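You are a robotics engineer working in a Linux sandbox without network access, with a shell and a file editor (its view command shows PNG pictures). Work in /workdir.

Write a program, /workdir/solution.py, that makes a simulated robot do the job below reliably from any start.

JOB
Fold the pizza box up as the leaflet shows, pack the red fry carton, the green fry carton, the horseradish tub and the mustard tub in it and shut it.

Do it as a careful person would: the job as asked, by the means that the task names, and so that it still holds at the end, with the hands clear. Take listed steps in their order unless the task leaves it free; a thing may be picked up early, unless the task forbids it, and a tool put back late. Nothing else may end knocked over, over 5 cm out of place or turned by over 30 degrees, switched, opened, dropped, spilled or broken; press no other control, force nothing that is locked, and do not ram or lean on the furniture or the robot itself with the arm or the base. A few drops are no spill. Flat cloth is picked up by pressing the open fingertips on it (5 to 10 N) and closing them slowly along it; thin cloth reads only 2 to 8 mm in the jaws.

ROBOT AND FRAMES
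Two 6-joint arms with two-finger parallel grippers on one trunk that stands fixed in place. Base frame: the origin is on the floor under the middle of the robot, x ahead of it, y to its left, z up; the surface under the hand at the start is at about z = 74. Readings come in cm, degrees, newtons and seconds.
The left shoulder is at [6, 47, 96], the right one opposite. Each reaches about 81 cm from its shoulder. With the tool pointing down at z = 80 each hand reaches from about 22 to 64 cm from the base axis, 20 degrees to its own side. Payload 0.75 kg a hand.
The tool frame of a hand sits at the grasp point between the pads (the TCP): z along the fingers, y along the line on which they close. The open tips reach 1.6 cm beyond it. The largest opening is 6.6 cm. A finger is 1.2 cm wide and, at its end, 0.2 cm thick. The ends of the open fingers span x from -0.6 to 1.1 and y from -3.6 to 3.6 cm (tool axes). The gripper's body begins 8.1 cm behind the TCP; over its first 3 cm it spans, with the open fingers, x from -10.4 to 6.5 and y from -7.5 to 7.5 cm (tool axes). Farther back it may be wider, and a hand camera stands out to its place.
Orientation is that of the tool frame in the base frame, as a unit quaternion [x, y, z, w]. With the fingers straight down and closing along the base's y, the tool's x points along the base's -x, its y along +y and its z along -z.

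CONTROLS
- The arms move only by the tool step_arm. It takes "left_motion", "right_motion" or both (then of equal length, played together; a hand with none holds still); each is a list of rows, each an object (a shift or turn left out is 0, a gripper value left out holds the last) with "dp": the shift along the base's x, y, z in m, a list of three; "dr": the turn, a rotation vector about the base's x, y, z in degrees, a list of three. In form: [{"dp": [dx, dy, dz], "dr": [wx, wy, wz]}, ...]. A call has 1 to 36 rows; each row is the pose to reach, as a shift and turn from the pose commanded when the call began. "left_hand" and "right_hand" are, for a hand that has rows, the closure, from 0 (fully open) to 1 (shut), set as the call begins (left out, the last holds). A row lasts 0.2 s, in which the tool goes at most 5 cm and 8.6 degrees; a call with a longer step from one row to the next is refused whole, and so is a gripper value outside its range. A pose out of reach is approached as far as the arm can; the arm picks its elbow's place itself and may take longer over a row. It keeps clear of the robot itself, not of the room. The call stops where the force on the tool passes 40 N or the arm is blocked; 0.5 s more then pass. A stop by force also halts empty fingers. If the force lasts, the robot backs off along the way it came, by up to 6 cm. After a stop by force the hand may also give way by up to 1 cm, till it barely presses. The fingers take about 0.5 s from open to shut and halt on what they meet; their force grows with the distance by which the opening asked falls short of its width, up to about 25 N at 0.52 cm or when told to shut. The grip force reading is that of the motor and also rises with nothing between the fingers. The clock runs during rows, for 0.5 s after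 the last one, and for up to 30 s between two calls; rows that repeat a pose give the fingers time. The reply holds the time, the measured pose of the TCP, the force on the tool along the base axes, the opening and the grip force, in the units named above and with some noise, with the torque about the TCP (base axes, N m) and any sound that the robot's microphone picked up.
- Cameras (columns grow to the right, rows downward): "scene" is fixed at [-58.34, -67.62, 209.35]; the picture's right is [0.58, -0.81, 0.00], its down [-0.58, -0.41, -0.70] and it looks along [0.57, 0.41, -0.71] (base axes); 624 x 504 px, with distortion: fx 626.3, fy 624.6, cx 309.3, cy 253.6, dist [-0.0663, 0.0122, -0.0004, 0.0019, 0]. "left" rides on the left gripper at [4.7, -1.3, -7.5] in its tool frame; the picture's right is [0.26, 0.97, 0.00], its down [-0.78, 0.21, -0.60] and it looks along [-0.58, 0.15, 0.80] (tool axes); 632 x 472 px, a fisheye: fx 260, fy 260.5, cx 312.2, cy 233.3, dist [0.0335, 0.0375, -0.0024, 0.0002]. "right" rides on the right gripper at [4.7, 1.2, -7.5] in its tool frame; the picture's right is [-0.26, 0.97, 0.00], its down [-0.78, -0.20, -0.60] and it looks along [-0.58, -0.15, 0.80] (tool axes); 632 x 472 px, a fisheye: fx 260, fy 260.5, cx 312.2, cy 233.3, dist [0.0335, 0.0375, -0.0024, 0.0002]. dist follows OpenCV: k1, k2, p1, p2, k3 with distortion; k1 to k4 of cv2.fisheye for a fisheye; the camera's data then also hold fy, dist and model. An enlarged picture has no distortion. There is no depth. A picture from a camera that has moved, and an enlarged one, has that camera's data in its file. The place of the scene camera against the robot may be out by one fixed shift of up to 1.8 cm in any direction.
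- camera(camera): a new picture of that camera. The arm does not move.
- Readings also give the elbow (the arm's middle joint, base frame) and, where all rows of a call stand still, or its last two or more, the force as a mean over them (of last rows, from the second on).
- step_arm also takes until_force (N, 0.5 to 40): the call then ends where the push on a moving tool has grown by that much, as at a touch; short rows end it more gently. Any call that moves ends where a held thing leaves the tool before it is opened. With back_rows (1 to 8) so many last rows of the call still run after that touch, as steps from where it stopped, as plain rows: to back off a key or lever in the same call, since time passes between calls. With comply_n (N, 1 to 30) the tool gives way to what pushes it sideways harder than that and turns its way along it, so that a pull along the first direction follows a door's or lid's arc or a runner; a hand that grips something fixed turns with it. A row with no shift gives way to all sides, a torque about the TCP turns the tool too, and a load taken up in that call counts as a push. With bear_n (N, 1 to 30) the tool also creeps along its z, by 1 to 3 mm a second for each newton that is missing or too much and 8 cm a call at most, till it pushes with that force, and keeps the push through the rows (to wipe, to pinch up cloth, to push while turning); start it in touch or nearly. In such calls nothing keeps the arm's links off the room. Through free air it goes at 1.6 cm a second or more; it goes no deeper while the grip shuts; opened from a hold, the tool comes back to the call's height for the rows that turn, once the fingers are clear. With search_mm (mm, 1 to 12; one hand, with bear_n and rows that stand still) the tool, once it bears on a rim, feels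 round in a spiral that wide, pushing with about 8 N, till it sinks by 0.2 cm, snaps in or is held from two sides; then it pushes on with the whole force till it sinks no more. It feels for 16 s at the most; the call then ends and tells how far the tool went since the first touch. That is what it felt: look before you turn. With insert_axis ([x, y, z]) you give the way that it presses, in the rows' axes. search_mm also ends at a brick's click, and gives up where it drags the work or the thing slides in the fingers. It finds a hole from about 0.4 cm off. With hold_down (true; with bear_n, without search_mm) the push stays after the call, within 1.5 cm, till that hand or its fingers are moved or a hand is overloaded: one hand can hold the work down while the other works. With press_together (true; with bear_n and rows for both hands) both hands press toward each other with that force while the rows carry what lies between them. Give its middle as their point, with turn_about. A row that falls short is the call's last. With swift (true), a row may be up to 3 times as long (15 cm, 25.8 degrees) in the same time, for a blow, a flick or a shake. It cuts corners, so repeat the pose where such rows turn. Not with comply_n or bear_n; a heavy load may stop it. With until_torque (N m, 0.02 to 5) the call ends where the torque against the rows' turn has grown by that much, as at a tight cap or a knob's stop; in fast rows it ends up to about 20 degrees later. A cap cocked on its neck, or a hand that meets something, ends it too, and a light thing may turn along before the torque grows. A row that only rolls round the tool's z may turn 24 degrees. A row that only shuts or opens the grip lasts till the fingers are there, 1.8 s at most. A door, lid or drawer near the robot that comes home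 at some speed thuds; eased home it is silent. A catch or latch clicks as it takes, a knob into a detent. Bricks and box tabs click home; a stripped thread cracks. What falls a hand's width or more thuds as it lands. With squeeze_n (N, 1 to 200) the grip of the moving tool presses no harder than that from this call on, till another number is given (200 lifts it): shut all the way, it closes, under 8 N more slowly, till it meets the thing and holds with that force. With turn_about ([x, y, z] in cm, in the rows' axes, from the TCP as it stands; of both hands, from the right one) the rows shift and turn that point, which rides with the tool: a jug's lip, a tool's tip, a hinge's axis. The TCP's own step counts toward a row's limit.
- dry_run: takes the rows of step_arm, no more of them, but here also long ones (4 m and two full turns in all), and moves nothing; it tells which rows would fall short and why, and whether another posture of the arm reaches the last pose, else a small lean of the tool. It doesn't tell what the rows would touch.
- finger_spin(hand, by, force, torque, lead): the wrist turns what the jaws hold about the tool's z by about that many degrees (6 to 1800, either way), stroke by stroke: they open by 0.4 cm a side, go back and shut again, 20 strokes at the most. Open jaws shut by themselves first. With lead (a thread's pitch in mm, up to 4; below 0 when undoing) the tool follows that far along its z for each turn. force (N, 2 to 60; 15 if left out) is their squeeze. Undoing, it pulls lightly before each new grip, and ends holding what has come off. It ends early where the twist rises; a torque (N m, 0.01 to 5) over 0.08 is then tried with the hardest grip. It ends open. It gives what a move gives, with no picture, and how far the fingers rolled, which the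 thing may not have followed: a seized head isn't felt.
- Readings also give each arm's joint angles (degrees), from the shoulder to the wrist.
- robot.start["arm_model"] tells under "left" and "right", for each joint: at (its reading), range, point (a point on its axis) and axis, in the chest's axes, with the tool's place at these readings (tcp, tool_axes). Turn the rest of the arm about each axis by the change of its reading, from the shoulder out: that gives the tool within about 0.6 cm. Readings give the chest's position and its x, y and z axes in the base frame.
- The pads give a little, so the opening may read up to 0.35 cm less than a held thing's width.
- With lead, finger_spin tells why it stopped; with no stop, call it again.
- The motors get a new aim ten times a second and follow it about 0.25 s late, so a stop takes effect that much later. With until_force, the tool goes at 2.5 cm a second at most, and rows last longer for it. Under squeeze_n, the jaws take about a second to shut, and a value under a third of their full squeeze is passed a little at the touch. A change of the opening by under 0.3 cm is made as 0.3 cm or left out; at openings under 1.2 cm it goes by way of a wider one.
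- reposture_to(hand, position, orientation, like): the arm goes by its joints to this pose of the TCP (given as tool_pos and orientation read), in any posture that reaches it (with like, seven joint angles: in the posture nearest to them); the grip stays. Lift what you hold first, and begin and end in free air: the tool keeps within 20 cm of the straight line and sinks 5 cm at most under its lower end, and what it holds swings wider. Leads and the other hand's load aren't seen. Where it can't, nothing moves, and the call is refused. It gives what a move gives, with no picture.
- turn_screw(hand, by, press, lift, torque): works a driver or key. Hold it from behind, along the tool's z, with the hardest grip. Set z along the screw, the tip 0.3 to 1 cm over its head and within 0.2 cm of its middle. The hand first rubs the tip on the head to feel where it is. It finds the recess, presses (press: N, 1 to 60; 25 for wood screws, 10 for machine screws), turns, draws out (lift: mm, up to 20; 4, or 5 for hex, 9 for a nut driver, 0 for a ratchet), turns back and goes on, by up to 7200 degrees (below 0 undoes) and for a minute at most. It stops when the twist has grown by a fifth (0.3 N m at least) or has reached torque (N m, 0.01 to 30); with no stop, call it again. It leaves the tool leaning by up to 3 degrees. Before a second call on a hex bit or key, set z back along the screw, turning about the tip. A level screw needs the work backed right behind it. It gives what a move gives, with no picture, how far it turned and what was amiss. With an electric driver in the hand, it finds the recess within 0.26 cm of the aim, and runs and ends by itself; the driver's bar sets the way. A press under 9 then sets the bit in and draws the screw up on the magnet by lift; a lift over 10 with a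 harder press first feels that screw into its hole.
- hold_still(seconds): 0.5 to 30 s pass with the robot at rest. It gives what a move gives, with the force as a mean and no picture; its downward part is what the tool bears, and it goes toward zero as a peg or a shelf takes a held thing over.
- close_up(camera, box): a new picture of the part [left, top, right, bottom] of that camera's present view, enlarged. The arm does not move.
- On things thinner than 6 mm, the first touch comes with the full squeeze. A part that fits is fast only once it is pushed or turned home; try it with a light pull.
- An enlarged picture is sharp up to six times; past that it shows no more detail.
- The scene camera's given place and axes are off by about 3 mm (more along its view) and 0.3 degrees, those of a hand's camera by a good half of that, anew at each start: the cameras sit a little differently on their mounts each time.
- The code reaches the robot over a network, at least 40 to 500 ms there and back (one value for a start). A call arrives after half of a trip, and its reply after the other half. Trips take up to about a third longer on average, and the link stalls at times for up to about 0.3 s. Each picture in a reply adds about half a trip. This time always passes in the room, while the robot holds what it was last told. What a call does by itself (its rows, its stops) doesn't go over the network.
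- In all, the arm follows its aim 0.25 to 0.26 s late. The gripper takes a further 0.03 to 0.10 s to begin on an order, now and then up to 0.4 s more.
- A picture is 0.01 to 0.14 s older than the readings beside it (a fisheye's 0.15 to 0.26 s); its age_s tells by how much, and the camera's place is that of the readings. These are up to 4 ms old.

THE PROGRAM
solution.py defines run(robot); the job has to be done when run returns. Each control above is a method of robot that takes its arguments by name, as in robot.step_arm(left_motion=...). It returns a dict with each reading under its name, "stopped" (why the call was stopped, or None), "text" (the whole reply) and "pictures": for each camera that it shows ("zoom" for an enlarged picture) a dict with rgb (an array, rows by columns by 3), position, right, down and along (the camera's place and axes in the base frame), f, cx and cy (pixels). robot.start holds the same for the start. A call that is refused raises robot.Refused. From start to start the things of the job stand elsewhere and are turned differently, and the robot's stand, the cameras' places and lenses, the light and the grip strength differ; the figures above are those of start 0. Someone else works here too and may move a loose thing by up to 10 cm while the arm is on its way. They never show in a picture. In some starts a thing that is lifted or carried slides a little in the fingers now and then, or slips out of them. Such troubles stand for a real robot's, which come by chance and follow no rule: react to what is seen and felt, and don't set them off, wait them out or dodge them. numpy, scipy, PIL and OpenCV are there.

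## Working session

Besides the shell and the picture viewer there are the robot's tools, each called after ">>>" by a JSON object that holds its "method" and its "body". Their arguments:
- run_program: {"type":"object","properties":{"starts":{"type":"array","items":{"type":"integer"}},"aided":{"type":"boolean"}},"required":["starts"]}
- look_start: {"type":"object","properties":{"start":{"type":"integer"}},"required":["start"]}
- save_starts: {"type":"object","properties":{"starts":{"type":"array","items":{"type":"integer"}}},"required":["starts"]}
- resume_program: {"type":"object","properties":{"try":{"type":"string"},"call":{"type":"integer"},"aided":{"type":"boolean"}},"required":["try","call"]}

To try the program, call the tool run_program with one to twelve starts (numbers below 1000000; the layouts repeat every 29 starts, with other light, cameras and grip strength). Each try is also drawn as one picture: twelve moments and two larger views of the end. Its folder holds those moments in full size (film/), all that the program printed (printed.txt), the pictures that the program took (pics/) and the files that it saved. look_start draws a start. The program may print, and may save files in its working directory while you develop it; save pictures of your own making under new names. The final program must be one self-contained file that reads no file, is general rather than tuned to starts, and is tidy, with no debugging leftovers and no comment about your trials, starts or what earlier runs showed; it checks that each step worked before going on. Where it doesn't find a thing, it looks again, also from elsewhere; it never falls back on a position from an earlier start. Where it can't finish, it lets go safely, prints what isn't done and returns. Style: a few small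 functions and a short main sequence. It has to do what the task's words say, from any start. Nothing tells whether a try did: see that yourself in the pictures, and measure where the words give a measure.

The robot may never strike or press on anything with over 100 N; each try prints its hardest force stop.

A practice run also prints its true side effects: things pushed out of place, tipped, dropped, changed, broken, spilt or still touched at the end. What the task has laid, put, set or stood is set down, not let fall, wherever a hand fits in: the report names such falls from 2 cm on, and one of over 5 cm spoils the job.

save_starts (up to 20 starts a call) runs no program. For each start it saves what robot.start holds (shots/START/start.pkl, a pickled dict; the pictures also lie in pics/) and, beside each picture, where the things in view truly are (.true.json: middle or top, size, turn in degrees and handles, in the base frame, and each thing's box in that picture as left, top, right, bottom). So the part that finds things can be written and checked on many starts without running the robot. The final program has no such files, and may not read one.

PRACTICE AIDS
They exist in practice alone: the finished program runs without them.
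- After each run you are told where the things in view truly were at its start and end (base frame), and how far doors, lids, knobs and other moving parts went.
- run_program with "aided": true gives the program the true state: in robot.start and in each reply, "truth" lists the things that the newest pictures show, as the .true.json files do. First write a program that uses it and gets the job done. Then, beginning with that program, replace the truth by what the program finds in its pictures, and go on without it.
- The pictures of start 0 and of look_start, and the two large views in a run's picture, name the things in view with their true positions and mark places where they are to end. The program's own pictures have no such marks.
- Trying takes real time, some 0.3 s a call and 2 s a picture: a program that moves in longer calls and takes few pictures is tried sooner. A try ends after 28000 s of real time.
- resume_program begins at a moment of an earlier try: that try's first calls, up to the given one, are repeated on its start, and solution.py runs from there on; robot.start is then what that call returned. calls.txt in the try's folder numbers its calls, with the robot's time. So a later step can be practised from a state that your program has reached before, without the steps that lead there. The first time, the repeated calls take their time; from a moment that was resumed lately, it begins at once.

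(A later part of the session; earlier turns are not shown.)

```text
truly, at the start (base frame, cm): pizza box middle [48.3, 23.6, 74.1], turned 151.0 degrees; red fry carton middle [34.1, -24.7, 75.2], turned 12.0 degrees; pizza box inside top [48.3, 23.4, 74.3], turned 151.0 degrees; green fry carton middle [73.5, -21.7, 75.2], turned 45.0 degrees; horseradish tub middle [29.2, 41.6, 75.3], turned -1.0 degrees; mustard tub middle [39.8, 50.5, 75.3], turned 26.0 degrees; pizza box lid flap middle [31.2, -7.5, 74.1], turned to 0.0 degrees (shut 90.0, open 0.0); pizza box lid middle [36.7, 2.5, 74.1], turned to 0.0 degrees (shut 90.0, open 0.0); pizza box right lid wing middle [27.0, 7.4, 74.1], turned to 0.0 degrees (shut 90.0, open 0.0); pizza box left lid wing middle [45.9, -3.1, 74.1], turned to 0.0 degrees (shut 90.0, open 0.0); pizza box right front ear middle [43.9, 40.0, 74.1], turned to -0.0 degrees (shut 90.0, open 0.0); pizza box back wall middle [42.4, 12.8, 74.1], turned to -0.0 degrees (shut 90.0, open 0.0); pizza box right back ear middle [32.1, 18.6, 74.1], turned to 0.0 degrees (shut 90.0, open 0.0); pizza box right side middle [38.0, 29.3, 74.1], turned to 0.0 degrees (shut 90.0, open 0.0); pizza box front wall middle [54.3, 34.4, 74.1], turned to -0.0 degrees (shut 90.0, open 0.0); pizza box left back ear middle [52.7, 7.1, 74.1], turned to 0.0 degrees (shut 90.0, open 0.0)
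truly, at the end (base frame, cm): pizza box middle [35.9, 3.7, 74.1], turned -177.0 degrees; pizza box inside top [35.9, 3.5, 74.3], turned -177.0 degrees; blue peg tin middle [42.0, -46.0, 75.5], turned -90.0 degrees; pizza box wall top middle [35.3, 13.0, 79.5], turned to 80.2 degrees (shut 90.0, open 0.0); pizza box right front ear middle [29.1, 12.6, 76.8], turned to 89.6 degrees (shut 90.0, open 0.0); pizza box front wall middle [35.3, 13.3, 76.8], turned to 89.6 degrees (shut 90.0, open 0.0); pizza box inner wall middle [35.3, 12.6, 77.0], turned to 98.9 degrees (shut 90.0, open 0.0); breaded fry middle [37.3, 61.7, 75.3], turned -93.0 degrees; pizza box lid flap middle [35.4, 12.2, 76.6], turned to 85.8 degrees (shut 90.0, open 0.0); pizza box right back ear middle [30.2, -6.0, 76.8], turned to 89.5 degrees (shut 90.0, open 0.0); breaded fry middle [37.3, 66.9, 75.3], turned -89.0 degrees; pizza box back wall middle [36.5, -6.1, 76.8], turned to 88.0 degrees (shut 90.0, open 0.0); breaded fry middle [50.7, 61.7, 75.3], turned -89.0 degrees; pizza box lid middle [35.9, 3.0, 79.1], turned to 94.1 degrees (shut 90.0, open 0.0); pizza box right side middle [26.7, 3.1, 76.8], turned to 89.6 degrees (shut 90.0, open 0.0); pizza box right lid wing middle [27.5, 2.8, 77.0], turned to 97.3 degrees (shut 90.0, open 0.0)
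truly, parts that move: pizza box lid flap turns from 90 (shut) to 0 (open) degrees: 0 at the start, -24.2 to 113.2 on the way, 85.8 at the end; pizza box lid turns from 90 (shut) to 0 (open) degrees: 0 at the start, -9.4 to 94.1 on the way, 94.1 at the end; pizza box right lid wing turns from 90 (shut) to 0 (open) degrees: 0 at the start, -0.2 to 172 on the way, 97.3 at the end; pizza box left lid wing turns from 90 (shut) to 0 (open) degrees: 0 at the start, 0 to 171.6 on the way, 96.4 at the end; pizza box right front ear turns from 90 (shut) to 0 (open) degrees: -0 at the start, -52.6 to 148.6 on the way, 89.6 at the end; pizza box back wall turns from 90 (shut) to 0 (open) degrees: -0 at the start, -0 to 90.8 on the way, 88 at the end; pizza box right back ear turns from 90 (shut) to 0 (open) degrees: 0 at the start, -52.5 to 172 on the way, 89.5 at the end; pizza box right side turns from 90 (shut) to 0 (open) degrees: 0 at the start, 0 to 153 on the way, 89.6 at the end

start 269: the program ran to its end; ended at 1165 s after 577 calls; force stops 0; side effects: none; picture: runs/095_start269/film.png
truly, at the start (base frame, cm): pizza box middle [46.5, 8.8, 74.1], turned -13.0 degrees; red fry carton middle [40.0, -24.6, 75.2], turned -35.0 degrees; pizza box inside top [46.5, 8.9, 74.3], turned -13.0 degrees; green fry carton middle [67.2, -23.6, 75.2], turned 106.0 degrees; horseradish tub middle [33.1, 39.0, 75.3], turned 18.0 degrees; mustard tub middle [45.7, 54.1, 75.3], turned -145.0 degrees; pizza box left lid wing middle [41.6, 35.1, 74.1], turned to 0.0 degrees (shut 90.0, open 0.0); pizza box left back ear middle [37.8, 23.4, 74.1], turned to 0.0 degrees (shut 90.0, open 0.0); pizza box left front ear middle [32.2, -0.4, 74.1], turned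 to -0.0 degrees (shut 90.0, open 0.0); pizza box lid middle [52.0, 32.2, 74.1], turned to 0.0 degrees (shut 90.0, open 0.0); pizza box back wall middle [49.3, 20.8, 74.1], turned to -0.0 degrees (shut 90.0, open 0.0); pizza box inner wall middle [42.3, -9.0, 74.1], turned to -0.0 degrees (shut 90.0, open 0.0); pizza box wall top middle [42.9, -6.1, 74.1], turned to -0.0 degrees (shut 90.0, open 0.0); pizza box front wall middle [43.6, -3.2, 74.1], turned to -0.0 degrees (shut 90.0, open 0.0); pizza box left side middle [35.0, 11.5, 74.1], turned to 0.0 degrees (shut 90.0, open 0.0); pizza box lid flap middle [54.6, 43.3, 74.1], turned to 0.0 degrees (shut 90.0, open 0.0)
truly, at the end (base frame, cm): pizza box middle [35.7, -2.0, 74.1], turned -6.0 degrees; pizza box inside top [35.7, -1.9, 74.3], turned -6.0 degrees; blue peg tin middle [47.0, -41.0, 75.5], turned -90.0 degrees; clothes peg middle [46.0, -50.5, 74.5], turned -90.0 degrees; pizza box wall top middle [34.7, -11.3, 79.5], turned to 80.7 degrees (shut 90.0, open 0.0); pizza box left front ear middle [28.5, -10.6, 76.8], turned to 89.6 degrees (shut 90.0, open 0.0); pizza box front wall middle [34.6, -11.6, 76.8], turned to 89.5 degrees (shut 90.0, open 0.0); pizza box inner wall middle [34.7, -10.9, 76.9], turned to 98.4 degrees (shut 90.0, open 0.0); pizza box lid flap middle [34.7, -10.5, 76.6], turned to 85.8 degrees (shut 90.0, open 0.0); pizza box left back ear middle [30.5, 7.9, 76.8], turned to 90.0 degrees (shut 90.0, open 0.0); pizza box back wall middle [36.8, 7.7, 76.8], turned to 88.0 degrees (shut 90.0, open 0.0); breaded fry middle [42.3, 66.7, 75.3], turned -93.0 degrees; pizza box lid middle [35.8, -1.3, 79.1], turned to 94.1 degrees (shut 90.0, open 0.0); pizza box left side middle [26.6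, -1.0, 76.8], turned to 89.6 degrees (shut 90.0, open 0.0); pizza box left lid wing middle [27.4, -0.7, 77.0], turned to 97.8 degrees (shut 90.0, open 0.0); breaded fry middle [42.3, 71.9, 75.3], turned -89.0 degrees
truly, parts that move: pizza box left lid wing turns from 90 (shut) to 0 (open) degrees: 0 at the start, -0.4 to 172 on the way, 97.8 at the end; pizza box left back ear turns from 90 (shut) to 0 (open) degrees: 0 at the start, -51.7 to 172 on the way, 90 at the end; pizza box left front ear turns from 90 (shut) to 0 (open) degrees: -0 at the start, -51.7 to 153.4 on the way, 89.6 at the end; pizza box lid turns from 90 (shut) to 0 (open) degrees: 0 at the start, -8.3 to 94.1 on the way, 94.1 at the end; pizza box back wall turns from 90 (shut) to 0 (open) degrees: -0 at the start, -0 to 90.7 on the way, 88 at the end; pizza box inner wall turns from 90 (shut) to 0 (open) degrees: -0 at the start, -0 to 110.6 on the way, 98.4 at the end; pizza box wall top turns from 90 (shut) to 0 (open) degrees: -0 at the start, -0 to 96.8 on the way, 80.7 at the end; pizza box front wall turns from 90 (shut) to 0 (open) degrees: -0 at the start, -0.2 to 90.3 on the way, 89.5 at the end

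start 283: the program ran to its end; ended at 1246 s after 634 calls; force stops 1, the hardest at 40 N; side effects: none; picture: runs/095_start283/film.png
truly, at the start (base frame, cm): pizza box middle [50.5, -3.0, 74.1], turned 6.0 degrees; red fry carton middle [39.4, -33.1, 75.2], turned -135.0 degrees; pizza box inside top [50.5, -2.8, 74.3], turned 6.0 degrees; green fry carton middle [59.8, -27.6, 75.2], turned 72.0 degrees; horseradish tub middle [29.2, 39.3, 75.3], turned 91.0 degrees; mustard tub middle [65.6, 38.3, 75.3], turned 5.0 degrees; pizza box left back ear middle [37.5, 7.9, 74.1], turned to 0.0 degrees (shut 90.0, open 0.0); pizza box left lid wing middle [37.2, 20.2, 74.1], turned to 0.0 degrees (shut 90.0, open 0.0); pizza box back wall middle [49.2, 9.3, 74.1], turned to -0.0 degrees (shut 90.0, open 0.0); pizza box lid middle [47.9, 21.0, 74.1], turned to 0.0 degrees (shut 90.0, open 0.0); pizza box left side middle [38.8, -4.3, 74.1], turned to 0.0 degrees (shut 90.0, open 0.0); pizza box left front ear middle [40.1, -16.4, 74.1], turned to -0.0 degrees (shut 90.0, open 0.0); pizza box lid flap middle [46.7, 32.3, 74.1], turned to 0.0 degrees (shut 90.0, open 0.0); pizza box right lid wing middle [58.6, 22.5, 74.1], turned to 0.0 degrees (shut 90.0, open 0.0); pizza box right back ear middle [60.9, 10.5, 74.1], turned to 0.0 degrees (shut 90.0, open 0.0); pizza box front wall middle [51.9, -15.2, 74.1], turned to -0.0 degrees (shut 90.0, open 0.0)
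truly, at the end (base frame, cm): pizza box middle [35.7, -3.5, 74.1], turned -7.0 degrees; pizza box inside top [35.8, -3.3, 74.3], turned -7.0 degrees; blue peg tin middle [42.0, -46.0, 75.5], turned -90.0 degrees; pizza box wall top middle [34.7, -12.7, 79.5], turned to 80.7 degrees (shut 90.0, open 0.0); clothes peg middle [41.0, -55.5, 74.5], turned -90.0 degrees; pizza box front wall middle [34.6, -13.1, 76.8], turned to 89.5 degrees (shut 90.0, open 0.0); breaded fry middle [37.3, 61.7, 75.3], turned -93.0 degrees; pizza box inner wall middle [34.7, -12.4, 76.9], turned to 98.5 degrees (shut 90.0, open 0.0); pizza box lid flap middle [34.8, -12.1, 77.3], turned to 90.9 degrees (shut 90.0, open 0.0); breaded fry middle [37.3, 66.9, 75.3], turned -89.0 degrees; pizza box left back ear middle [30.6, 6.3, 76.8], turned to 93.7 degrees (shut 90.0, open 0.0); pizza box back wall middle [36.8, 6.1, 76.8], turned to 90.5 degrees (shut 90.0, open 0.0); breaded fry middle [50.7, 61.7, 75.3], turned -89.0 degrees; pizza box lid middle [35.8, -3.0, 79.5], turned to 89.3 degrees (shut 90.0, open 0.0); pizza box left lid wing middle [27.4, -2.4, 77.4], turned to 96.9 degrees (shut 90.0, open 0.0); pizza box left side middle [26.6, -2.4, 76.8], turned to 89.3 degrees (shut 90.0, open 0.0)
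truly, parts that move: pizza box left back ear turns from 90 (shut) to 0 (open) degrees: 0 at the start, -45.5 to 172 on the way, 93.7 at the end; pizza box left lid wing turns from 90 (shut) to 0 (open) degrees: 0 at the start, -0.4 to 172 on the way, 96.9 at the end; pizza box back wall turns from 90 (shut) to 0 (open) degrees: -0 at the start, -0 to 90.7 on the way, 90.5 at the end; pizza box lid turns from 90 (shut) to 0 (open) degrees: 0 at the start, -12.3 to 92.1 on the way, 89.3 at the end; pizza box left side turns from 90 (shut) to 0 (open) degrees: 0 at the start, 0 to 151 on the way, 89.3 at the end; pizza box left front ear turns from 90 (shut) to 0 (open) degrees: -0 at the start, -45.6 to 153 on the way, 89.6 at the end; pizza box lid flap turns from 90 (shut) to 0 (open) degrees: 0 at the start, -20 to 115.9 on the way, 90.9 at the end; pizza box right lid wing turns from 90 (shut) to 0 (open) degrees: 0 at the start, -18.7 to 126.1 on the way, -18.7 at the end

start 288: the program ran to its end; ended at 1112 s after 500 calls; force stops 0; side effects: none; picture: runs/095_start288/film.png
truly, at the start (base frame, cm): pizza box middle [41.7, 13.2, 74.1], turned 170.0 degrees; red fry carton middle [44.4, -33.1, 75.2], turned 76.0 degrees; pizza box inside top [41.6, 13.0, 74.3], turned 170.0 degrees; green fry carton middle [64.0, -29.4, 75.2], turned -85.0 degrees; horseradish tub middle [48.7, 40.4, 75.3], turned 138.0 degrees; mustard tub middle [58.0, 46.3, 75.3], turned -71.0 degrees; pizza box right lid wing middle [26.6, -8.9, 74.1], turned to 0.0 degrees (shut 90.0, open 0.0); pizza box right back ear middle [27.8, 3.3, 74.1], turned to 0.0 degrees (shut 90.0, open 0.0); pizza box right side middle [30.0, 15.3, 74.1], turned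 to -0.0 degrees (shut 90.0, open 0.0); pizza box lid middle [37.3, -10.5, 74.1], turned to 0.0 degrees (shut 90.0, open 0.0); pizza box back wall middle [39.4, 1.1, 74.1], turned to -0.0 degrees (shut 90.0, open 0.0); pizza box right front ear middle [32.3, 27.4, 74.1], turned to -0.0 degrees (shut 90.0, open 0.0); pizza box lid flap middle [35.3, -21.7, 74.1], turned to 0.0 degrees (shut 90.0, open 0.0); pizza box front wall middle [43.9, 25.3, 74.1], turned to -0.0 degrees (shut 90.0, open 0.0); pizza box wall top middle [44.4, 28.3, 74.1], turned to -0.0 degrees (shut 90.0, open 0.0); pizza box left lid wing middle [47.9, -12.8, 74.1], turned to 0.0 degrees (shut 90.0, open 0.0)
truly, at the end (base frame, cm): pizza box middle [36.0, 2.9, 74.1], turned -176.0 degrees; pizza box inside top [36.1, 2.8, 74.3], turned -176.0 degrees; pizza box wall top middle [35.3, 12.3, 79.5], turned to 81.3 degrees (shut 90.0, open 0.0); breaded fry middle [42.3, 56.7, 75.3], turned -93.0 degrees; blue peg tin middle [47.0, -51.0, 75.5], turned -90.0 degrees; pizza box right front ear middle [29.1, 11.8, 76.8], turned to 89.6 degrees (shut 90.0, open 0.0); pizza box front wall middle [35.3, 12.6, 76.8], turned to 89.5 degrees (shut 90.0, open 0.0); pizza box inner wall middle [35.4, 11.9, 76.9], turned to 97.8 degrees (shut 90.0, open 0.0); pizza box lid flap middle [35.4, 11.5, 76.6], turned to 86.2 degrees (shut 90.0, open 0.0); pizza box left front ear middle [41.6, 12.7, 76.8], turned to 89.6 degrees (shut 90.0, open 0.0); breaded fry middle [42.3, 61.9, 75.3], turned -89.0 degrees; pizza box right back ear middle [30.5, -6.9, 76.8], turned to 89.6 degrees (shut 90.0, open 0.0); pizza box back wall middle [36.8, -6.8, 76.8], turned to 88.3 degrees (shut 90.0, open 0.0); breaded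 fry middle [42.3, 67.1, 75.3], turned -92.0 degrees; breaded fry middle [55.7, 56.7, 75.3], turned -89.0 degrees; pizza box lid middle [36.1, 2.3, 79.1], turned to 93.8 degrees (shut 90.0, open 0.0)
truly, parts that move: pizza box right lid wing turns from 90 (shut) to 0 (open) degrees: 0 at the start, -0.8 to 172 on the way, 98.1 at the end; pizza box right back ear turns from 90 (shut) to 0 (open) degrees: 0 at the start, -57.1 to 172 on the way, 89.6 at the end; pizza box right side turns from 90 (shut) to 0 (open) degrees: -0 at the start, -0 to 154.3 on the way, 89.6 at the end; pizza box lid turns from 90 (shut) to 0 (open) degrees: 0 at the start, -8.1 to 93.8 on the way, 93.8 at the end; pizza box back wall turns from 90 (shut) to 0 (open) degrees: -0 at the start, -0 to 90.8 on the way, 88.3 at the end; pizza box right front ear turns from 90 (shut) to 0 (open) degrees: -0 at the start, -57.2 to 152 on the way, 89.6 at the end; pizza box lid flap turns from 90 (shut) to 0 (open) degrees: 0 at the start, -11.9 to 116.7 on the way, 86.2 at the end; pizza box front wall turns from 90 (shut) to 0 (open) degrees: -0 at the start, -0.2 to 90.5 on the way, 89.5 at the end

start 299: the program ran to its end; ended at 1175 s after 560 calls; force stops 2, the hardest at 48 N; side effects: none; picture: runs/095_start299/film.png
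truly, at the start (base frame, cm): pizza box middle [42.6, 8.4, 74.1], turned -165.0 degrees; red fry carton middle [46.0, -33.6, 75.2], turned 81.0 degrees; pizza box inside top [42.6, 8.2, 74.3], turned -165.0 degrees; green fry carton middle [66.2, -31.8, 75.2], turned -130.0 degrees; horseradish tub middle [34.1, 37.7, 75.3], turned -53.0 degrees; mustard tub middle [56.4, 41.0, 75.3], turned -22.0 degrees; pizza box wall top middle [38.6, 23.2, 74.1], turned to -0.0 degrees (shut 90.0, open 0.0); pizza box inner wall middle [37.9, 26.0, 74.1], turned to -0.0 degrees (shut 90.0, open 0.0); pizza box front wall middle [39.4, 20.3, 74.1], turned to -0.0 degrees (shut 90.0, open 0.0); pizza box right back ear middle [34.3, -6.5, 74.1], turned to 0.0 degrees (shut 90.0, open 0.0); pizza box right front ear middle [28.0, 17.2, 74.1], turned to -0.0 degrees (shut 90.0, open 0.0); pizza box right side middle [31.2, 5.4, 74.1], turned to 0.0 degrees (shut 90.0, open 0.0); pizza box right lid wing middle [38.4, -18.0, 74.1], turned to 0.0 degrees (shut 90.0, open 0.0); pizza box left front ear middle [50.8, 23.3, 74.1], turned to -0.0 degrees (shut 90.0, open 0.0); pizza box back wall middle [45.7, -3.5, 74.1], turned to -0.0 degrees (shut 90.0, open 0.0); pizza box lid middle [48.8, -14.9, 74.1], turned to 0.0 degrees (shut 90.0, open 0.0)
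truly, at the end (base frame, cm): pizza box middle [36.4, 4.0, 74.1], turned -172.0 degrees; pizza box inside top [36.4, 3.8, 74.3], turned -172.0 degrees; pizza box wall top middle [35.1, 13.2, 79.5], turned to 80.4 degrees (shut 90.0, open 0.0); pizza box right front ear middle [28.9, 12.4, 76.8], turned to 89.6 degrees (shut 90.0, open 0.0); pizza box front wall middle [35.0, 13.6, 76.8], turned to 89.5 degrees (shut 90.0, open 0.0); blue peg tin middle [47.0, -51.0, 75.5], turned -90.0 degrees; breaded fry middle [42.3, 56.7, 75.3], turned -93.0 degrees; pizza box inner wall middle [35.1, 12.9, 77.0], turned to 98.7 degrees (shut 90.0, open 0.0); pizza box lid flap middle [35.2, 12.4, 76.6], turned to 85.8 degrees (shut 90.0, open 0.0); breaded fry middle [42.3, 61.9, 75.3], turned -89.0 degrees; clothes peg middle [46.0, -60.5, 74.5], turned -90.0 degrees; pizza box right back ear middle [31.6, -6.1, 76.8], turned to 90.1 degrees (shut 90.0, open 0.0); breaded fry middle [42.3, 67.1, 75.3], turned -92.0 degrees; pizza box back wall middle [37.8, -5.7, 76.8], turned to 88.0 degrees (shut 90.0, open 0.0); pizza box lid middle [36.5, 3.3, 79.1], turned to 94.1 degrees (shut 90.0, open 0.0); pizza box right side middle [27.3, 2.7, 76.8], turned to 89.6 degrees (shut 90.0, open 0.0)
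truly, parts that move: pizza box wall top turns from 90 (shut) to 0 (open) degrees: -0 at the start, -0 to 96.6 on the way, 80.4 at the end; pizza box inner wall turns from 90 (shut) to 0 (open) degrees: -0 at the start, -0 to 110.5 on the way, 98.7 at the end; pizza box front wall turns from 90 (shut) to 0 (open) degrees: -0 at the start, -0.2 to 90.5 on the way, 89.5 at the end; pizza box right back ear turns from 90 (shut) to 0 (open) degrees: 0 at the start, -56.4 to 172 on the way, 90.1 at the end; pizza box right front ear turns from 90 (shut) to 0 (open) degrees: -0 at the start, -56.4 to 152.3 on the way, 89.6 at the end; pizza box right side turns from 90 (shut) to 0 (open) degrees: 0 at the start, 0 to 154.1 on the way, 89.6 at the end; pizza box right lid wing turns from 90 (shut) to 0 (open) degrees: 0 at the start, -0.5 to 172 on the way, 97.8 at the end; pizza box left front ear turns from 90 (shut) to 0 (open) degrees: -0 at the start, -46 to 151.2 on the way, 89.6 at the end

start 275: the program ran to its end; ended at 1195 s after 550 calls; force stops 0; side effects: none; picture: runs/095_start275/film.png
truly, at the start (base frame, cm): pizza box middle [39.5, 9.2, 74.1], turned 158.0 degrees; red fry carton middle [39.3, -31.7, 75.2], turned 99.0 degrees; pizza box inside top [39.5, 9.0, 74.3], turned 158.0 degrees; green fry carton middle [54.0, -30.0, 75.2], turned -122.0 degrees; horseradish tub middle [31.6, 38.3, 75.3], turned -159.0 degrees; mustard tub middle [38.8, 46.3, 75.3], turned -174.0 degrees; pizza box inner wall middle [46.4, 26.1, 74.1], turned to -0.0 degrees (shut 90.0, open 0.0); pizza box wall top middle [45.3, 23.4, 74.1], turned to -0.0 degrees (shut 90.0, open 0.0); pizza box front wall middle [44.2, 20.6, 74.1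], turned to -0.0 degrees (shut 90.0, open 0.0); pizza box right front ear middle [33.2, 25.0, 74.1], turned to -0.0 degrees (shut 90.0, open 0.0); pizza box lid middle [30.4, -13.2, 74.1], turned to 0.0 degrees (shut 90.0, open 0.0); pizza box back wall middle [34.9, -2.2, 74.1], turned to -0.0 degrees (shut 90.0, open 0.0); pizza box left lid wing middle [40.3, -17.5, 74.1], turned to 0.0 degrees (shut 90.0, open 0.0); pizza box left back ear middle [45.8, -6.6, 74.1], turned to 0.0 degrees (shut 90.0, open 0.0); pizza box right lid wing middle [20.3, -9.4, 74.1], turned to 0.0 degrees (shut 90.0, open 0.0); pizza box lid flap middle [26.1, -23.7, 74.1], turned to 0.0 degrees (shut 90.0, open 0.0)
truly, at the end (base frame, cm): pizza box middle [35.9, 3.2, 74.1], turned -177.0 degrees; pizza box inside top [35.9, 3.1, 74.3], turned -177.0 degrees; blue peg tin middle [42.0, -46.0, 75.5], turned -90.0 degrees; clothes peg middle [41.0, -55.5, 74.5], turned -90.0 degrees; pizza box wall top middle [35.4, 12.6, 79.5], turned to 80.5 degrees (shut 90.0, open 0.0); pizza box right front ear middle [29.2, 12.2, 76.8], turned to 89.6 degrees (shut 90.0, open 0.0); pizza box front wall middle [35.4, 12.9, 76.8], turned to 89.5 degrees (shut 90.0, open 0.0); pizza box inner wall middle [35.4, 12.2, 77.0], turned to 98.6 degrees (shut 90.0, open 0.0); breaded fry middle [37.3, 61.7, 75.3], turned -93.0 degrees; pizza box lid flap middle [35.4, 11.8, 76.6], turned to 87.0 degrees (shut 90.0, open 0.0); pizza box right back ear middle [30.3, -6.5, 76.8], turned to 89.5 degrees (shut 90.0, open 0.0); breaded fry middle [37.3, 66.9, 75.3], turned -89.0 degrees; pizza box back wall middle [36.5, -6.5, 76.8], turned to 89.0 degrees (shut 90.0, open 0.0); breaded fry middle [50.7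, 61.7, 75.3], turned -89.0 degrees; pizza box lid middle [36.0, 2.6, 79.1], turned to 93.0 degrees (shut 90.0, open 0.0); pizza box right side middle [26.8, 2.7, 76.8], turned to 89.5 degrees (shut 90.0, open 0.0)
truly, parts that move: pizza box inner wall turns from 90 (shut) to 0 (open) degrees: -0 at the start, -0 to 109.9 on the way, 98.6 at the end; pizza box wall top turns from 90 (shut) to 0 (open) degrees: -0 at the start, -0.1 to 97.3 on the way, 80.5 at the end; pizza box front wall turns from 90 (shut) to 0 (open) degrees: -0 at the start, -0.2 to 90.3 on the way, 89.5 at the end; pizza box right front ear turns from 90 (shut) to 0 (open) degrees: -0 at the start, -72.3 to 148.4 on the way, 89.6 at the end; pizza box lid turns from 90 (shut) to 0 (open) degrees: 0 at the start, -7.6 to 93 on the way, 93 at the end; pizza box back wall turns from 90 (shut) to 0 (open) degrees: -0 at the start, -0 to 90.8 on the way, 89 at the end; pizza box left lid wing turns from 90 (shut) to 0 (open) degrees: 0 at the start, -1 to 172 on the way, 98.9 at the end; pizza box left back ear turns from 90 (shut) to 0 (open) degrees: 0 at the start, -71.8 to 172 on the way, 90.5 at the end

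start 282: the program ran to its end; ended at 1106 s after 577 calls; force stops 0; side effects: none; picture: runs/095_start282/film.png
truly, at the start (base frame, cm): pizza box middle [47.3, 10.6, 74.1], turned -172.0 degrees; red fry carton middle [45.9, -32.2, 75.2], turned 116.0 degrees; pizza box inside top [47.4, 10.4, 74.3], turned -172.0 degrees; green fry carton middle [74.9, -34.6, 75.2], turned 176.0 degrees; horseradish tub middle [33.5, 36.8, 75.3], turned 165.0 degrees; mustard tub middle [62.8, 39.1, 75.3], turned -115.0 degrees; pizza box right lid wing middle [40.3, -15.2, 74.1], turned to 0.0 degrees (shut 90.0, open 0.0); pizza box right back ear middle [37.5, -3.3, 74.1], turned to 0.0 degrees (shut 90.0, open 0.0); pizza box right front ear middle [33.9, 21.0, 74.1], turned to -0.0 degrees (shut 90.0, open 0.0); pizza box lid middle [50.9, -13.3, 74.1], turned to 0.0 degrees (shut 90.0, open 0.0); pizza box front wall middle [45.5, 22.8, 74.1], turned to -0.0 degrees (shut 90.0, open 0.0); pizza box wall top middle [45.1, 25.7, 74.1], turned to -0.0 degrees (shut 90.0, open 0.0); pizza box inner wall middle [44.6, 28.6, 74.1], turned to -0.0 degrees (shut 90.0, open 0.0); pizza box back wall middle [49.2, -1.6, 74.1], turned to -0.0 degrees (shut 90.0, open 0.0); pizza box right side middle [35.7, 8.8, 74.1], turned to 0.0 degrees (shut 90.0, open 0.0); pizza box lid flap middle [52.6, -24.5, 74.1], turned to 0.0 degrees (shut 90.0, open 0.0)
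truly, at the end (base frame, cm): pizza box middle [36.1, 3.8, 74.1], turned -175.0 degrees; pizza box inside top [36.1, 3.6, 74.3], turned -175.0 degrees; pizza box wall top middle [35.3, 13.1, 79.5], turned to 81.0 degrees (shut 90.0, open 0.0); blue peg tin middle [47.0, -51.0, 75.5], turned -90.0 degrees; breaded fry middle [42.3, 56.7, 75.3], turned -93.0 degrees; pizza box front wall middle [35.3, 13.4, 76.8], turned to 89.5 degrees (shut 90.0, open 0.0); pizza box inner wall middle [35.4, 12.7, 76.9], turned to 98.2 degrees (shut 90.0, open 0.0); pizza box lid flap middle [35.4, 12.3, 76.6], turned to 85.6 degrees (shut 90.0, open 0.0); breaded fry middle [42.3, 61.9, 75.3], turned -89.0 degrees; clothes peg middle [46.0, -60.5, 74.5], turned -90.0 degrees; pizza box right back ear middle [30.6, -6.0, 76.8], turned to 90.2 degrees (shut 90.0, open 0.0); pizza box back wall middle [36.8, -5.9, 76.8], turned to 87.8 degrees (shut 90.0, open 0.0); breaded fry middle [42.3, 67.1, 75.3], turned -92.0 degrees; pizza box right side middle [26.9, 3.1, 76.8], turned to 89.6 degrees (shut 90.0, open 0.0); pizza box lid middle [36.1, 3.1, 79.1], turned to 94.2 degrees (shut 90.0, open 0.0); pizza box right lid wing middle [27.7, 2.7, 77.0], turned to 97.8 degrees (shut 90.0, open 0.0)
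truly, parts that move: pizza box right lid wing turns from 90 (shut) to 0 (open) degrees: 0 at the start, -0.6 to 172 on the way, 97.8 at the end; pizza box right back ear turns from 90 (shut) to 0 (open) degrees: 0 at the start, -57.4 to 172 on the way, 90.2 at the end; pizza box right front ear turns from 90 (shut) to 0 (open) degrees: -0 at the start, -57.5 to 152.1 on the way, 89.6 at the end; pizza box lid turns from 90 (shut) to 0 (open) degrees: 0 at the start, -7.9 to 94.2 on the way, 94.2 at the end; pizza box front wall turns from 90 (shut) to 0 (open) degrees: -0 at the start, -0.2 to 90.3 on the way, 89.5 at the end; pizza box wall top turns from 90 (shut) to 0 (open) degrees: -0 at the start, -0 to 96.6 on the way, 81 at the end; pizza box inner wall turns from 90 (shut) to 0 (open) degrees: -0 at the start, -0 to 109.5 on the way, 98.2 at the end; pizza box back wall turns from 90 (shut) to 0 (open) degrees: -0 at the start, -0 to 90.8 on the way, 87.8 at the end

start 262: the program ran to its end; ended at 994 s after 529 calls; force stops 0; side effects: none; picture: runs/095_start262/film.png
truly, at the start (base frame, cm): pizza box middle [48.9, 13.9, 74.1], turned 177.0 degrees; red fry carton middle [39.0, -29.2, 75.2], turned 73.0 degrees; pizza box inside top [48.9, 13.7, 74.3], turned 177.0 degrees; green fry carton middle [58.0, -34.5, 75.2], turned -54.0 degrees; horseradish tub middle [42.1, 42.7, 75.3], turned 2.0 degrees; mustard tub middle [65.9, 35.0, 75.3], turned 125.0 degrees; pizza box right lid wing middle [36.8, -10.0, 74.1], turned to 0.0 degrees (shut 90.0, open 0.0); pizza box lid middle [47.6, -10.2, 74.1], turned to 0.0 degrees (shut 90.0, open 0.0); pizza box right back ear middle [36.5, 2.2, 74.1], turned to 0.0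 degrees (shut 90.0, open 0.0); pizza box lid flap middle [47.0, -21.6, 74.1], turned to 0.0 degrees (shut 90.0, open 0.0); pizza box back wall middle [48.2, 1.5, 74.1], turned to -0.0 degrees (shut 90.0, open 0.0); pizza box right side middle [37.1, 14.5, 74.1], turned to 0.0 degrees (shut 90.0, open 0.0); pizza box right front ear middle [37.7, 26.7, 74.1], turned to -0.0 degrees (shut 90.0, open 0.0); pizza box left lid wing middle [58.4, -11.2, 74.1], turned to 0.0 degrees (shut 90.0, open 0.0); pizza box front wall middle [49.5, 26.2, 74.1], turned to -0.0 degrees (shut 90.0, open 0.0); pizza box left back ear middle [60.0, 1.0, 74.1], turned to 0.0 degrees (shut 90.0, open 0.0)
truly, at the end (base frame, cm): pizza box middle [35.7, 3.9, 74.1], turned -171.0 degrees; pizza box inside top [35.7, 3.8, 74.3], turned -171.0 degrees; pizza box wall top middle [34.3, 13.2, 79.5], turned to 80.6 degrees (shut 90.0, open 0.0); breaded fry middle [42.3, 56.7, 75.3], turned -93.0 degrees; pizza box front wall middle [34.2, 13.5, 76.8], turned to 89.5 degrees (shut 90.0, open 0.0); blue peg tin middle [47.0, -51.0, 75.5], turned -90.0 degrees; pizza box inner wall middle [34.3, 12.8, 76.9], turned to 98.5 degrees (shut 90.0, open 0.0); pizza box lid flap middle [34.4, 12.4, 76.6], turned to 85.6 degrees (shut 90.0, open 0.0); breaded fry middle [42.3, 61.9, 75.3], turned -89.0 degrees; clothes peg middle [46.0, -60.5, 74.5], turned -90.0 degrees; pizza box right back ear middle [30.9, -6.2, 76.8], turned to 89.9 degrees (shut 90.0, open 0.0); breaded fry middle [42.3, 67.1, 75.3], turned -92.0 degrees; pizza box back wall middle [37.2, -5.7, 76.8], turned to 87.8 degrees (shut 90.0, open 0.0); pizza box lid middle [35.8, 3.3, 79.1], turned to 94.3 degrees (shut 90.0, open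 0.0); breaded fry middle [55.7, 56.7, 75.3], turned -89.0 degrees; pizza box right side middle [26.6, 2.6, 76.8], turned to 89.6 degrees (shut 90.0, open 0.0)
truly, parts that move: pizza box right lid wing turns from 90 (shut) to 0 (open) degrees: 0 at the start, 0 to 172 on the way, 97.4 at the end; pizza box lid turns from 90 (shut) to 0 (open) degrees: 0 at the start, -6.2 to 94.3 on the way, 94.3 at the end; pizza box right back ear turns from 90 (shut) to 0 (open) degrees: 0 at the start, -43.5 to 172 on the way, 89.9 at the end; pizza box lid flap turns from 90 (shut) to 0 (open) degrees: 0 at the start, -15.6 to 115.9 on the way, 85.6 at the end; pizza box back wall turns from 90 (shut) to 0 (open) degrees: -0 at the start, -0 to 90.8 on the way, 87.8 at the end; pizza box right side turns from 90 (shut) to 0 (open) degrees: 0 at the start, 0 to 150.5 on the way, 89.6 at the end; pizza box right front ear turns from 90 (shut) to 0 (open) degrees: -0 at the start, -43.6 to 155.5 on the way, 89.6 at the end; pizza box left lid wing turns from 90 (shut) to 0 (open) degrees: 0 at the start, 0 to 172 on the way, 97.7 at the end

start 280: the program ran to its end; ended at 1150 s after 539 calls; force stops 0; side effects: none; picture: runs/095_start280/film.png
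truly, at the start (base frame, cm): pizza box middle [48.8, 16.5, 74.1], turned 164.0 degrees; red fry carton middle [48.6, -32.0, 75.2], turned -95.0 degrees; pizza box inside top [48.7, 16.4, 74.3], turned 164.0 degrees; green fry carton middle [64.4, -31.5, 75.2], turned 50.0 degrees; horseradish tub middle [40.2, 39.2, 75.3], turned 136.0 degrees; mustard tub middle [65.9, 42.2, 75.3], turned 142.0 degrees; pizza box right lid wing middle [31.8, -4.2, 74.1], turned to 0.0 degrees (shut 90.0, open 0.0); pizza box right side middle [37.4, 19.7, 74.1], turned to 0.0 degrees (shut 90.0, open 0.0); pizza box lid middle [42.3, -6.7, 74.1], turned to 0.0 degrees (shut 90.0, open 0.0); pizza box right front ear middle [40.7, 31.5, 74.1], turned to -0.0 degrees (shut 90.0, open 0.0); pizza box lid flap middle [39.3, -17.6, 74.1], turned to 0.0 degrees (shut 90.0, open 0.0); pizza box right back ear middle [34.1, 7.9, 74.1], turned to 0.0 degrees (shut 90.0, open 0.0); pizza box back wall middle [45.5, 4.7, 74.1], turned to -0.0 degrees (shut 90.0, open 0.0); pizza box left lid wing middle [52.6, -10.0, 74.1], turned to 0.0 degrees (shut 90.0, open 0.0); pizza box front wall middle [52.1, 28.4, 74.1], turned to -0.0 degrees (shut 90.0, open 0.0); pizza box wall top middle [52.9, 31.3, 74.1], turned to -0.0 degrees (shut 90.0, open 0.0)
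truly, at the end (base frame, cm): pizza box middle [39.7, 2.0, 74.1], turned -172.0 degrees; pizza box inside top [39.7, 1.8, 74.3], turned -172.0 degrees; pizza box wall top middle [38.4, 11.3, 79.5], turned to 80.8 degrees (shut 90.0, open 0.0); pizza box right front ear middle [32.2, 10.5, 76.8], turned to 89.6 degrees (shut 90.0, open 0.0); pizza box front wall middle [38.4, 11.6, 76.8], turned to 89.5 degrees (shut 90.0, open 0.0); breaded fry middle [47.3, 56.7, 75.3], turned -93.0 degrees; pizza box inner wall middle [38.5, 10.9, 76.9], turned to 98.3 degrees (shut 90.0, open 0.0); blue peg tin middle [52.0, -51.0, 75.5], turned -90.0 degrees; pizza box lid flap middle [38.5, 10.5, 76.6], turned to 85.7 degrees (shut 90.0, open 0.0); pizza box right back ear middle [34.7, -8.1, 76.8], turned to 89.8 degrees (shut 90.0, open 0.0); breaded fry middle [47.3, 61.9, 75.3], turned -89.0 degrees; pizza box back wall middle [40.9, -7.7, 76.8], turned to 87.9 degrees (shut 90.0, open 0.0); clothes peg middle [51.0, -60.5, 74.5], turned -90.0 degrees; breaded fry middle [47.3, 67.1, 75.3], turned -92.0 degrees; pizza box right side middle [30.6, 0.8, 76.8], turned to 89.6 degrees (shut 90.0, open 0.0); pizza box right lid wing middle [31.3, 0.5, 77.0], turned to 97.4 degrees (shut 90.0, open 0.0)
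truly, parts that move: pizza box right lid wing turns from 90 (shut) to 0 (open) degrees: 0 at the start, 0 to 172 on the way, 97.4 at the end; pizza box right side turns from 90 (shut) to 0 (open) degrees: 0 at the start, 0 to 153.2 on the way, 89.6 at the end; pizza box lid turns from 90 (shut) to 0 (open) degrees: 0 at the start, -13.8 to 94.1 on the way, 94.1 at the end; pizza box right front ear turns from 90 (shut) to 0 (open) degrees: -0 at the start, -53.5 to 154.2 on the way, 89.6 at the end; pizza box lid flap turns from 90 (shut) to 0 (open) degrees: 0 at the start, -12.7 to 115.5 on the way, 85.7 at the end; pizza box right back ear turns from 90 (shut) to 0 (open) degrees: 0 at the start, -53.4 to 172 on the way, 89.8 at the end; pizza box back wall turns from 90 (shut) to 0 (open) degrees: -0 at the start, -0 to 90.8 on the way, 87.9 at the end; pizza box left lid wing turns from 90 (shut) to 0 (open) degrees: 0 at the start, 0 to 172 on the way, 97.8 at the end
```

View /workdir/runs/095_start283/film.png

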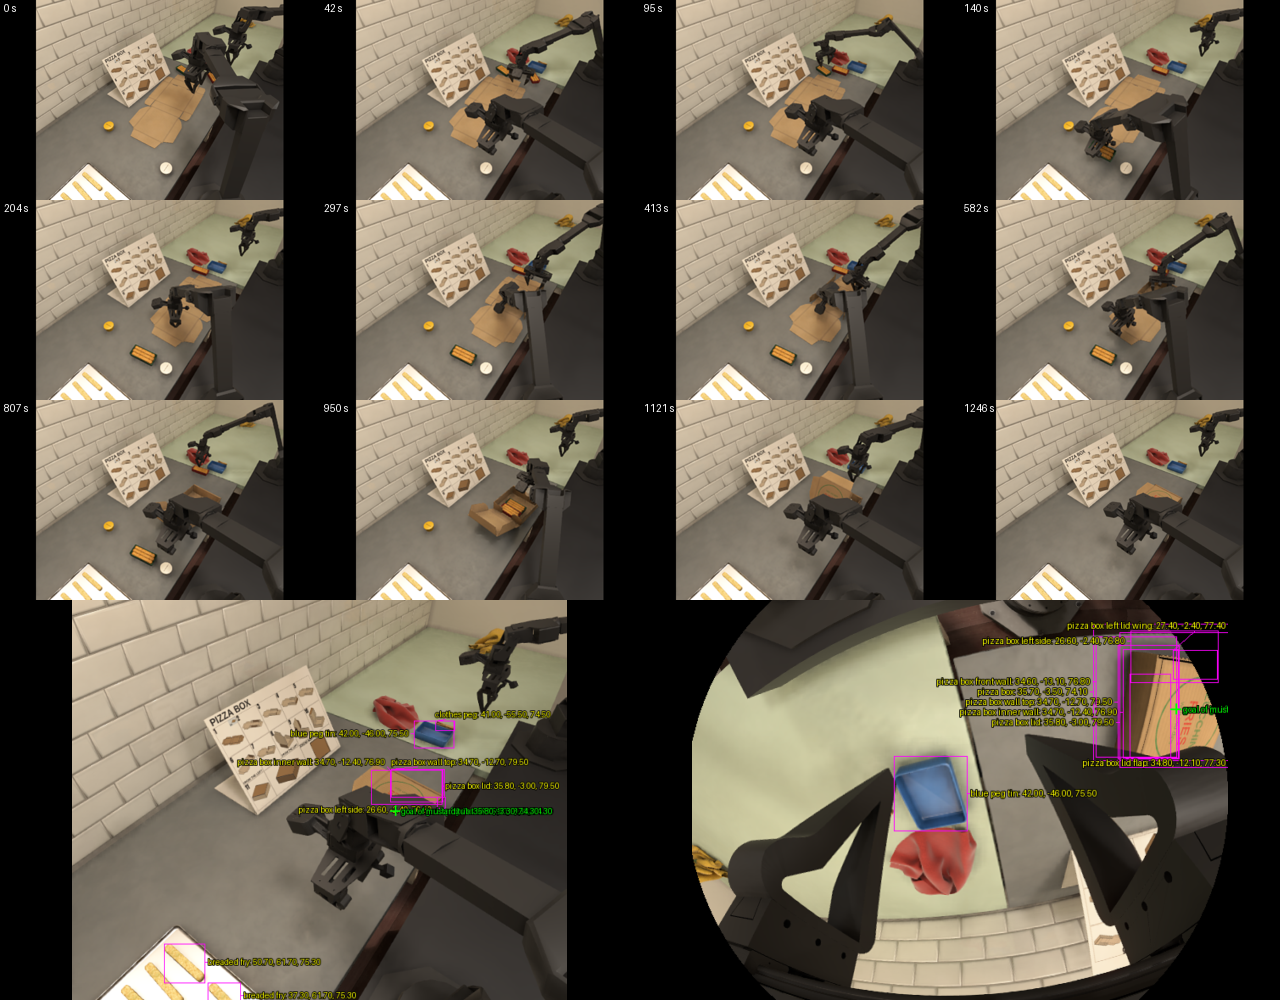

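```bash
cd /workdir/runs/095_start283; cat printed.txt; wc -l calls.txt; tail -n 230 calls.txt | cut -c1-170; ls film; ls pics | tail -40
```

```text
634 calls.txt
405 791.3 s close_up
406 791.5 s camera
407 794.3 s step_arm
408 799.2 s step_arm
409 800.6 s step_arm
410 800.7 s close_up
411 800.8 s camera
412 806.8 s step_arm
413 806.9 s camera
414 808.2 s step_arm
415 809.3 s step_arm
416 812.1 s step_arm
417 815.5 s step_arm
418 821.1 s step_arm
419 822.2 s step_arm
420 823.3 s step_arm
421 823.3 s close_up
422 823.5 s camera
423 825.5 s camera
424 826.9 s step_arm
425 827.9 s step_arm
426 830.5 s step_arm
427 833.0 s step_arm
428 833.1 s camera
429 837.1 s step_arm
430 837.2 s close_up
431 837.4 s camera
432 840.2 s step_arm
433 841.2 s step_arm
434 844.4 s step_arm
435 846.1 s step_arm
436 846.2 s close_up
437 846.4 s camera
438 848.1 s camera
439 851.5 s step_arm
440 851.6 s close_up
441 851.8 s camera
442 853.7 s close_up
443 862.3 s step_arm
444 863.7 s step_arm
445 863.8 s close_up
446 864.0 s camera
447 865.6 s close_up
448 874.4 s step_arm
449 877.0 s step_arm
450 877.1 s camera
451 878.4 s step_arm
452 879.4 s step_arm
453 883.7 s step_arm
454 886.9 s step_arm
455 894.7 s step_arm
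456 895.5 s step_arm
457 896.5 s step_arm
458 897.5 s step_arm
459 897.6 s close_up
460 897.8 s camera
461 899.8 s camera
462 901.2 s step_arm
463 902.2 s step_arm
464 905.0 s step_arm
465 907.4 s step_arm
466 907.5 s camera
467 912.0 s step_arm
468 915.7 s step_arm
469 915.8 s close_up
470 915.9 s camera
471 918.6 s step_arm
472 921.7 s step_arm
473 923.3 s step_arm
474 923.4 s close_up
475 923.5 s camera
476 925.5 s camera
477 929.5 s step_arm
478 933.6 s step_arm
479 933.7 s camera
480 934.8 s step_arm
481 935.8 s step_arm
482 938.7 s step_arm
483 942.1 s step_arm
484 949.8 s step_arm
485 950.8 s step_arm
486 951.8 s step_arm
487 951.9 s close_up
488 952.0 s camera
489 954.0 s camera
490 955.1 s step_arm
491 956.1 s step_arm
492 959.1 s step_arm
493 961.5 s step_arm
494 961.6 s camera
495 967.7 s step_arm
496 968.7 s step_arm
497 968.8 s camera
498 969.9 s step_arm
499 970.9 s step_arm
500 974.7 s step_arm
501 976.0 s step_arm
502 976.1 s camera
503 978.8 s step_arm
504 978.9 s camera
505 980.0 s step_arm
506 982.6 s step_arm
507 985.8 s step_arm
508 993.0 s step_arm
509 994.0 s step_arm
510 995.0 s step_arm
511 995.1 s close_up
512 995.3 s camera
513 997.3 s camera
514 998.4 s step_arm
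515 999.4 s step_arm
516 1002.0 s step_arm
517 1004.5 s step_arm
518 1004.5 s camera
519 1008.8 s step_arm
520 1013.3 s step_arm
521 1013.4 s close_up
522 1013.6 s camera
523 1016.5 s step_arm
524 1017.5 s step_arm
525 1019.3 s step_arm
526 1023.2 s step_arm
527 1024.4 s step_arm
528 1024.5 s close_up
529 1024.7 s camera
530 1027.2 s step_arm
531 1028.2 s step_arm
532 1029.8 s step_arm
533 1031.0 s step_arm
534 1032.5 s step_arm
535 1033.9 s step_arm
536 1035.3 s step_arm
537 1036.9 s step_arm
538 1038.7 s step_arm
539 1039.7 s step_arm
540 1041.3 s step_arm
541 1042.7 s step_arm
542 1043.9 s step_arm
543 1045.2 s step_arm
544 1046.2 s step_arm
545 1047.5 s step_arm
546 1048.7 s step_arm
547 1050.7 s step_arm
548 1052.0 s step_arm
549 1052.0 s close_up
550 1052.2 s camera
551 1054.4 s close_up
552 1064.4 s step_arm
553 1065.6 s step_arm
554 1066.6 s step_arm
555 1070.0 s step_arm
556 1072.7 s step_arm
557 1074.7 s step_arm
558 1077.1 s step_arm
559 1079.7 s step_arm
560 1086.0 s step_arm
561 1088.4 s step_arm
562 1091.0 s step_arm
563 1091.9 s step_arm
564 1100.0 s step_arm
565 1100.2 s close_up
566 1100.3 s camera
567 1100.5 s camera
568 1108.4 s close_up
569 1120.9 s step_arm
570 1121.7 s step_arm
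571 1121.8 s camera
572 1122.0 s close_up
573 1122.1 s camera
574 1122.3 s camera
575 1139.2 s step_arm
576 1140.0 s step_arm
577 1140.2 s close_up
578 1140.3 s camera
579 1142.3 s close_up
580 1148.4 s step_arm
581 1150.2 s step_arm
582 1153.7 s step_arm
583 1154.9 s step_arm
584 1155.0 s close_up
585 1155.2 s camera
586 1158.1 s step_arm
587 1158.2 s close_up
588 1158.4 s camera
589 1161.4 s step_arm
590 1161.5 s close_up
591 1161.6 s camera
592 1164.5 s step_arm
593 1166.1 s step_arm
594 1167.7 s step_arm
595 1168.9 s step_arm
596 1170.3 s step_arm
597 1171.5 s step_arm
598 1172.8 s step_arm
599 1174.0 s step_arm
600 1175.0 s step_arm
601 1176.0 s step_arm
602 1177.0 s step_arm
603 1178.2 s step_arm
604 1180.2 s step_arm
605 1181.4 s step_arm
606 1181.5 s close_up
607 1181.6 s camera
608 1183.4 s close_up
609 1192.6 s step_arm
610 1193.8 s step_arm
611 1194.8 s step_arm
612 1195.8 s step_arm
613 1199.5 s step_arm
614 1202.1 s step_arm
615 1204.2 s step_arm
616 1206.6 s step_arm
617 1209.2 s step_arm
618 1215.5 s step_arm
619 1217.9 s step_arm
620 1220.7 s step_arm
621 1221.5 s step_arm
622 1226.6 s step_arm
623 1226.7 s close_up
624 1226.9 s camera
625 1227.0 s camera
626 1234.0 s step_arm
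627 1234.8 s step_arm
628 1234.9 s camera
629 1237.5 s step_arm
630 1239.9 s step_arm
631 1241.5 s step_arm
632 1242.3 s step_arm
633 1245.6 s step_arm
634 1246.4 s step_arm
00_0s.png
01_42s.png
02_95s.png
03_140s.png
04_204s.png
05_297s.png
06_413s.png
07_582s.png
08_807s.png
09_950s.png
10_1121s.png
11_1246s.png
625_right.json
625_right.png
626_zoom.json
626_zoom.png
627_left.json
627_left.png
628_right.json
628_right.png
631_zoom.json
631_zoom.png
632_right.json
632_right.png
633_zoom.json
633_zoom.png
638_zoom.json
638_zoom.png
639_left.json
639_left.png
641_zoom.json
641_zoom.png
642_left.json
642_left.png
644_zoom.json
644_zoom.png
645_left.json
645_left.png
661_zoom.json
661_zoom.png
662_right.json
662_right.png
663_zoom.json
663_zoom.png
678_zoom.json
678_zoom.png
679_left.json
679_left.png
680_right.json
680_right.png
683_right.json
683_right.png
```

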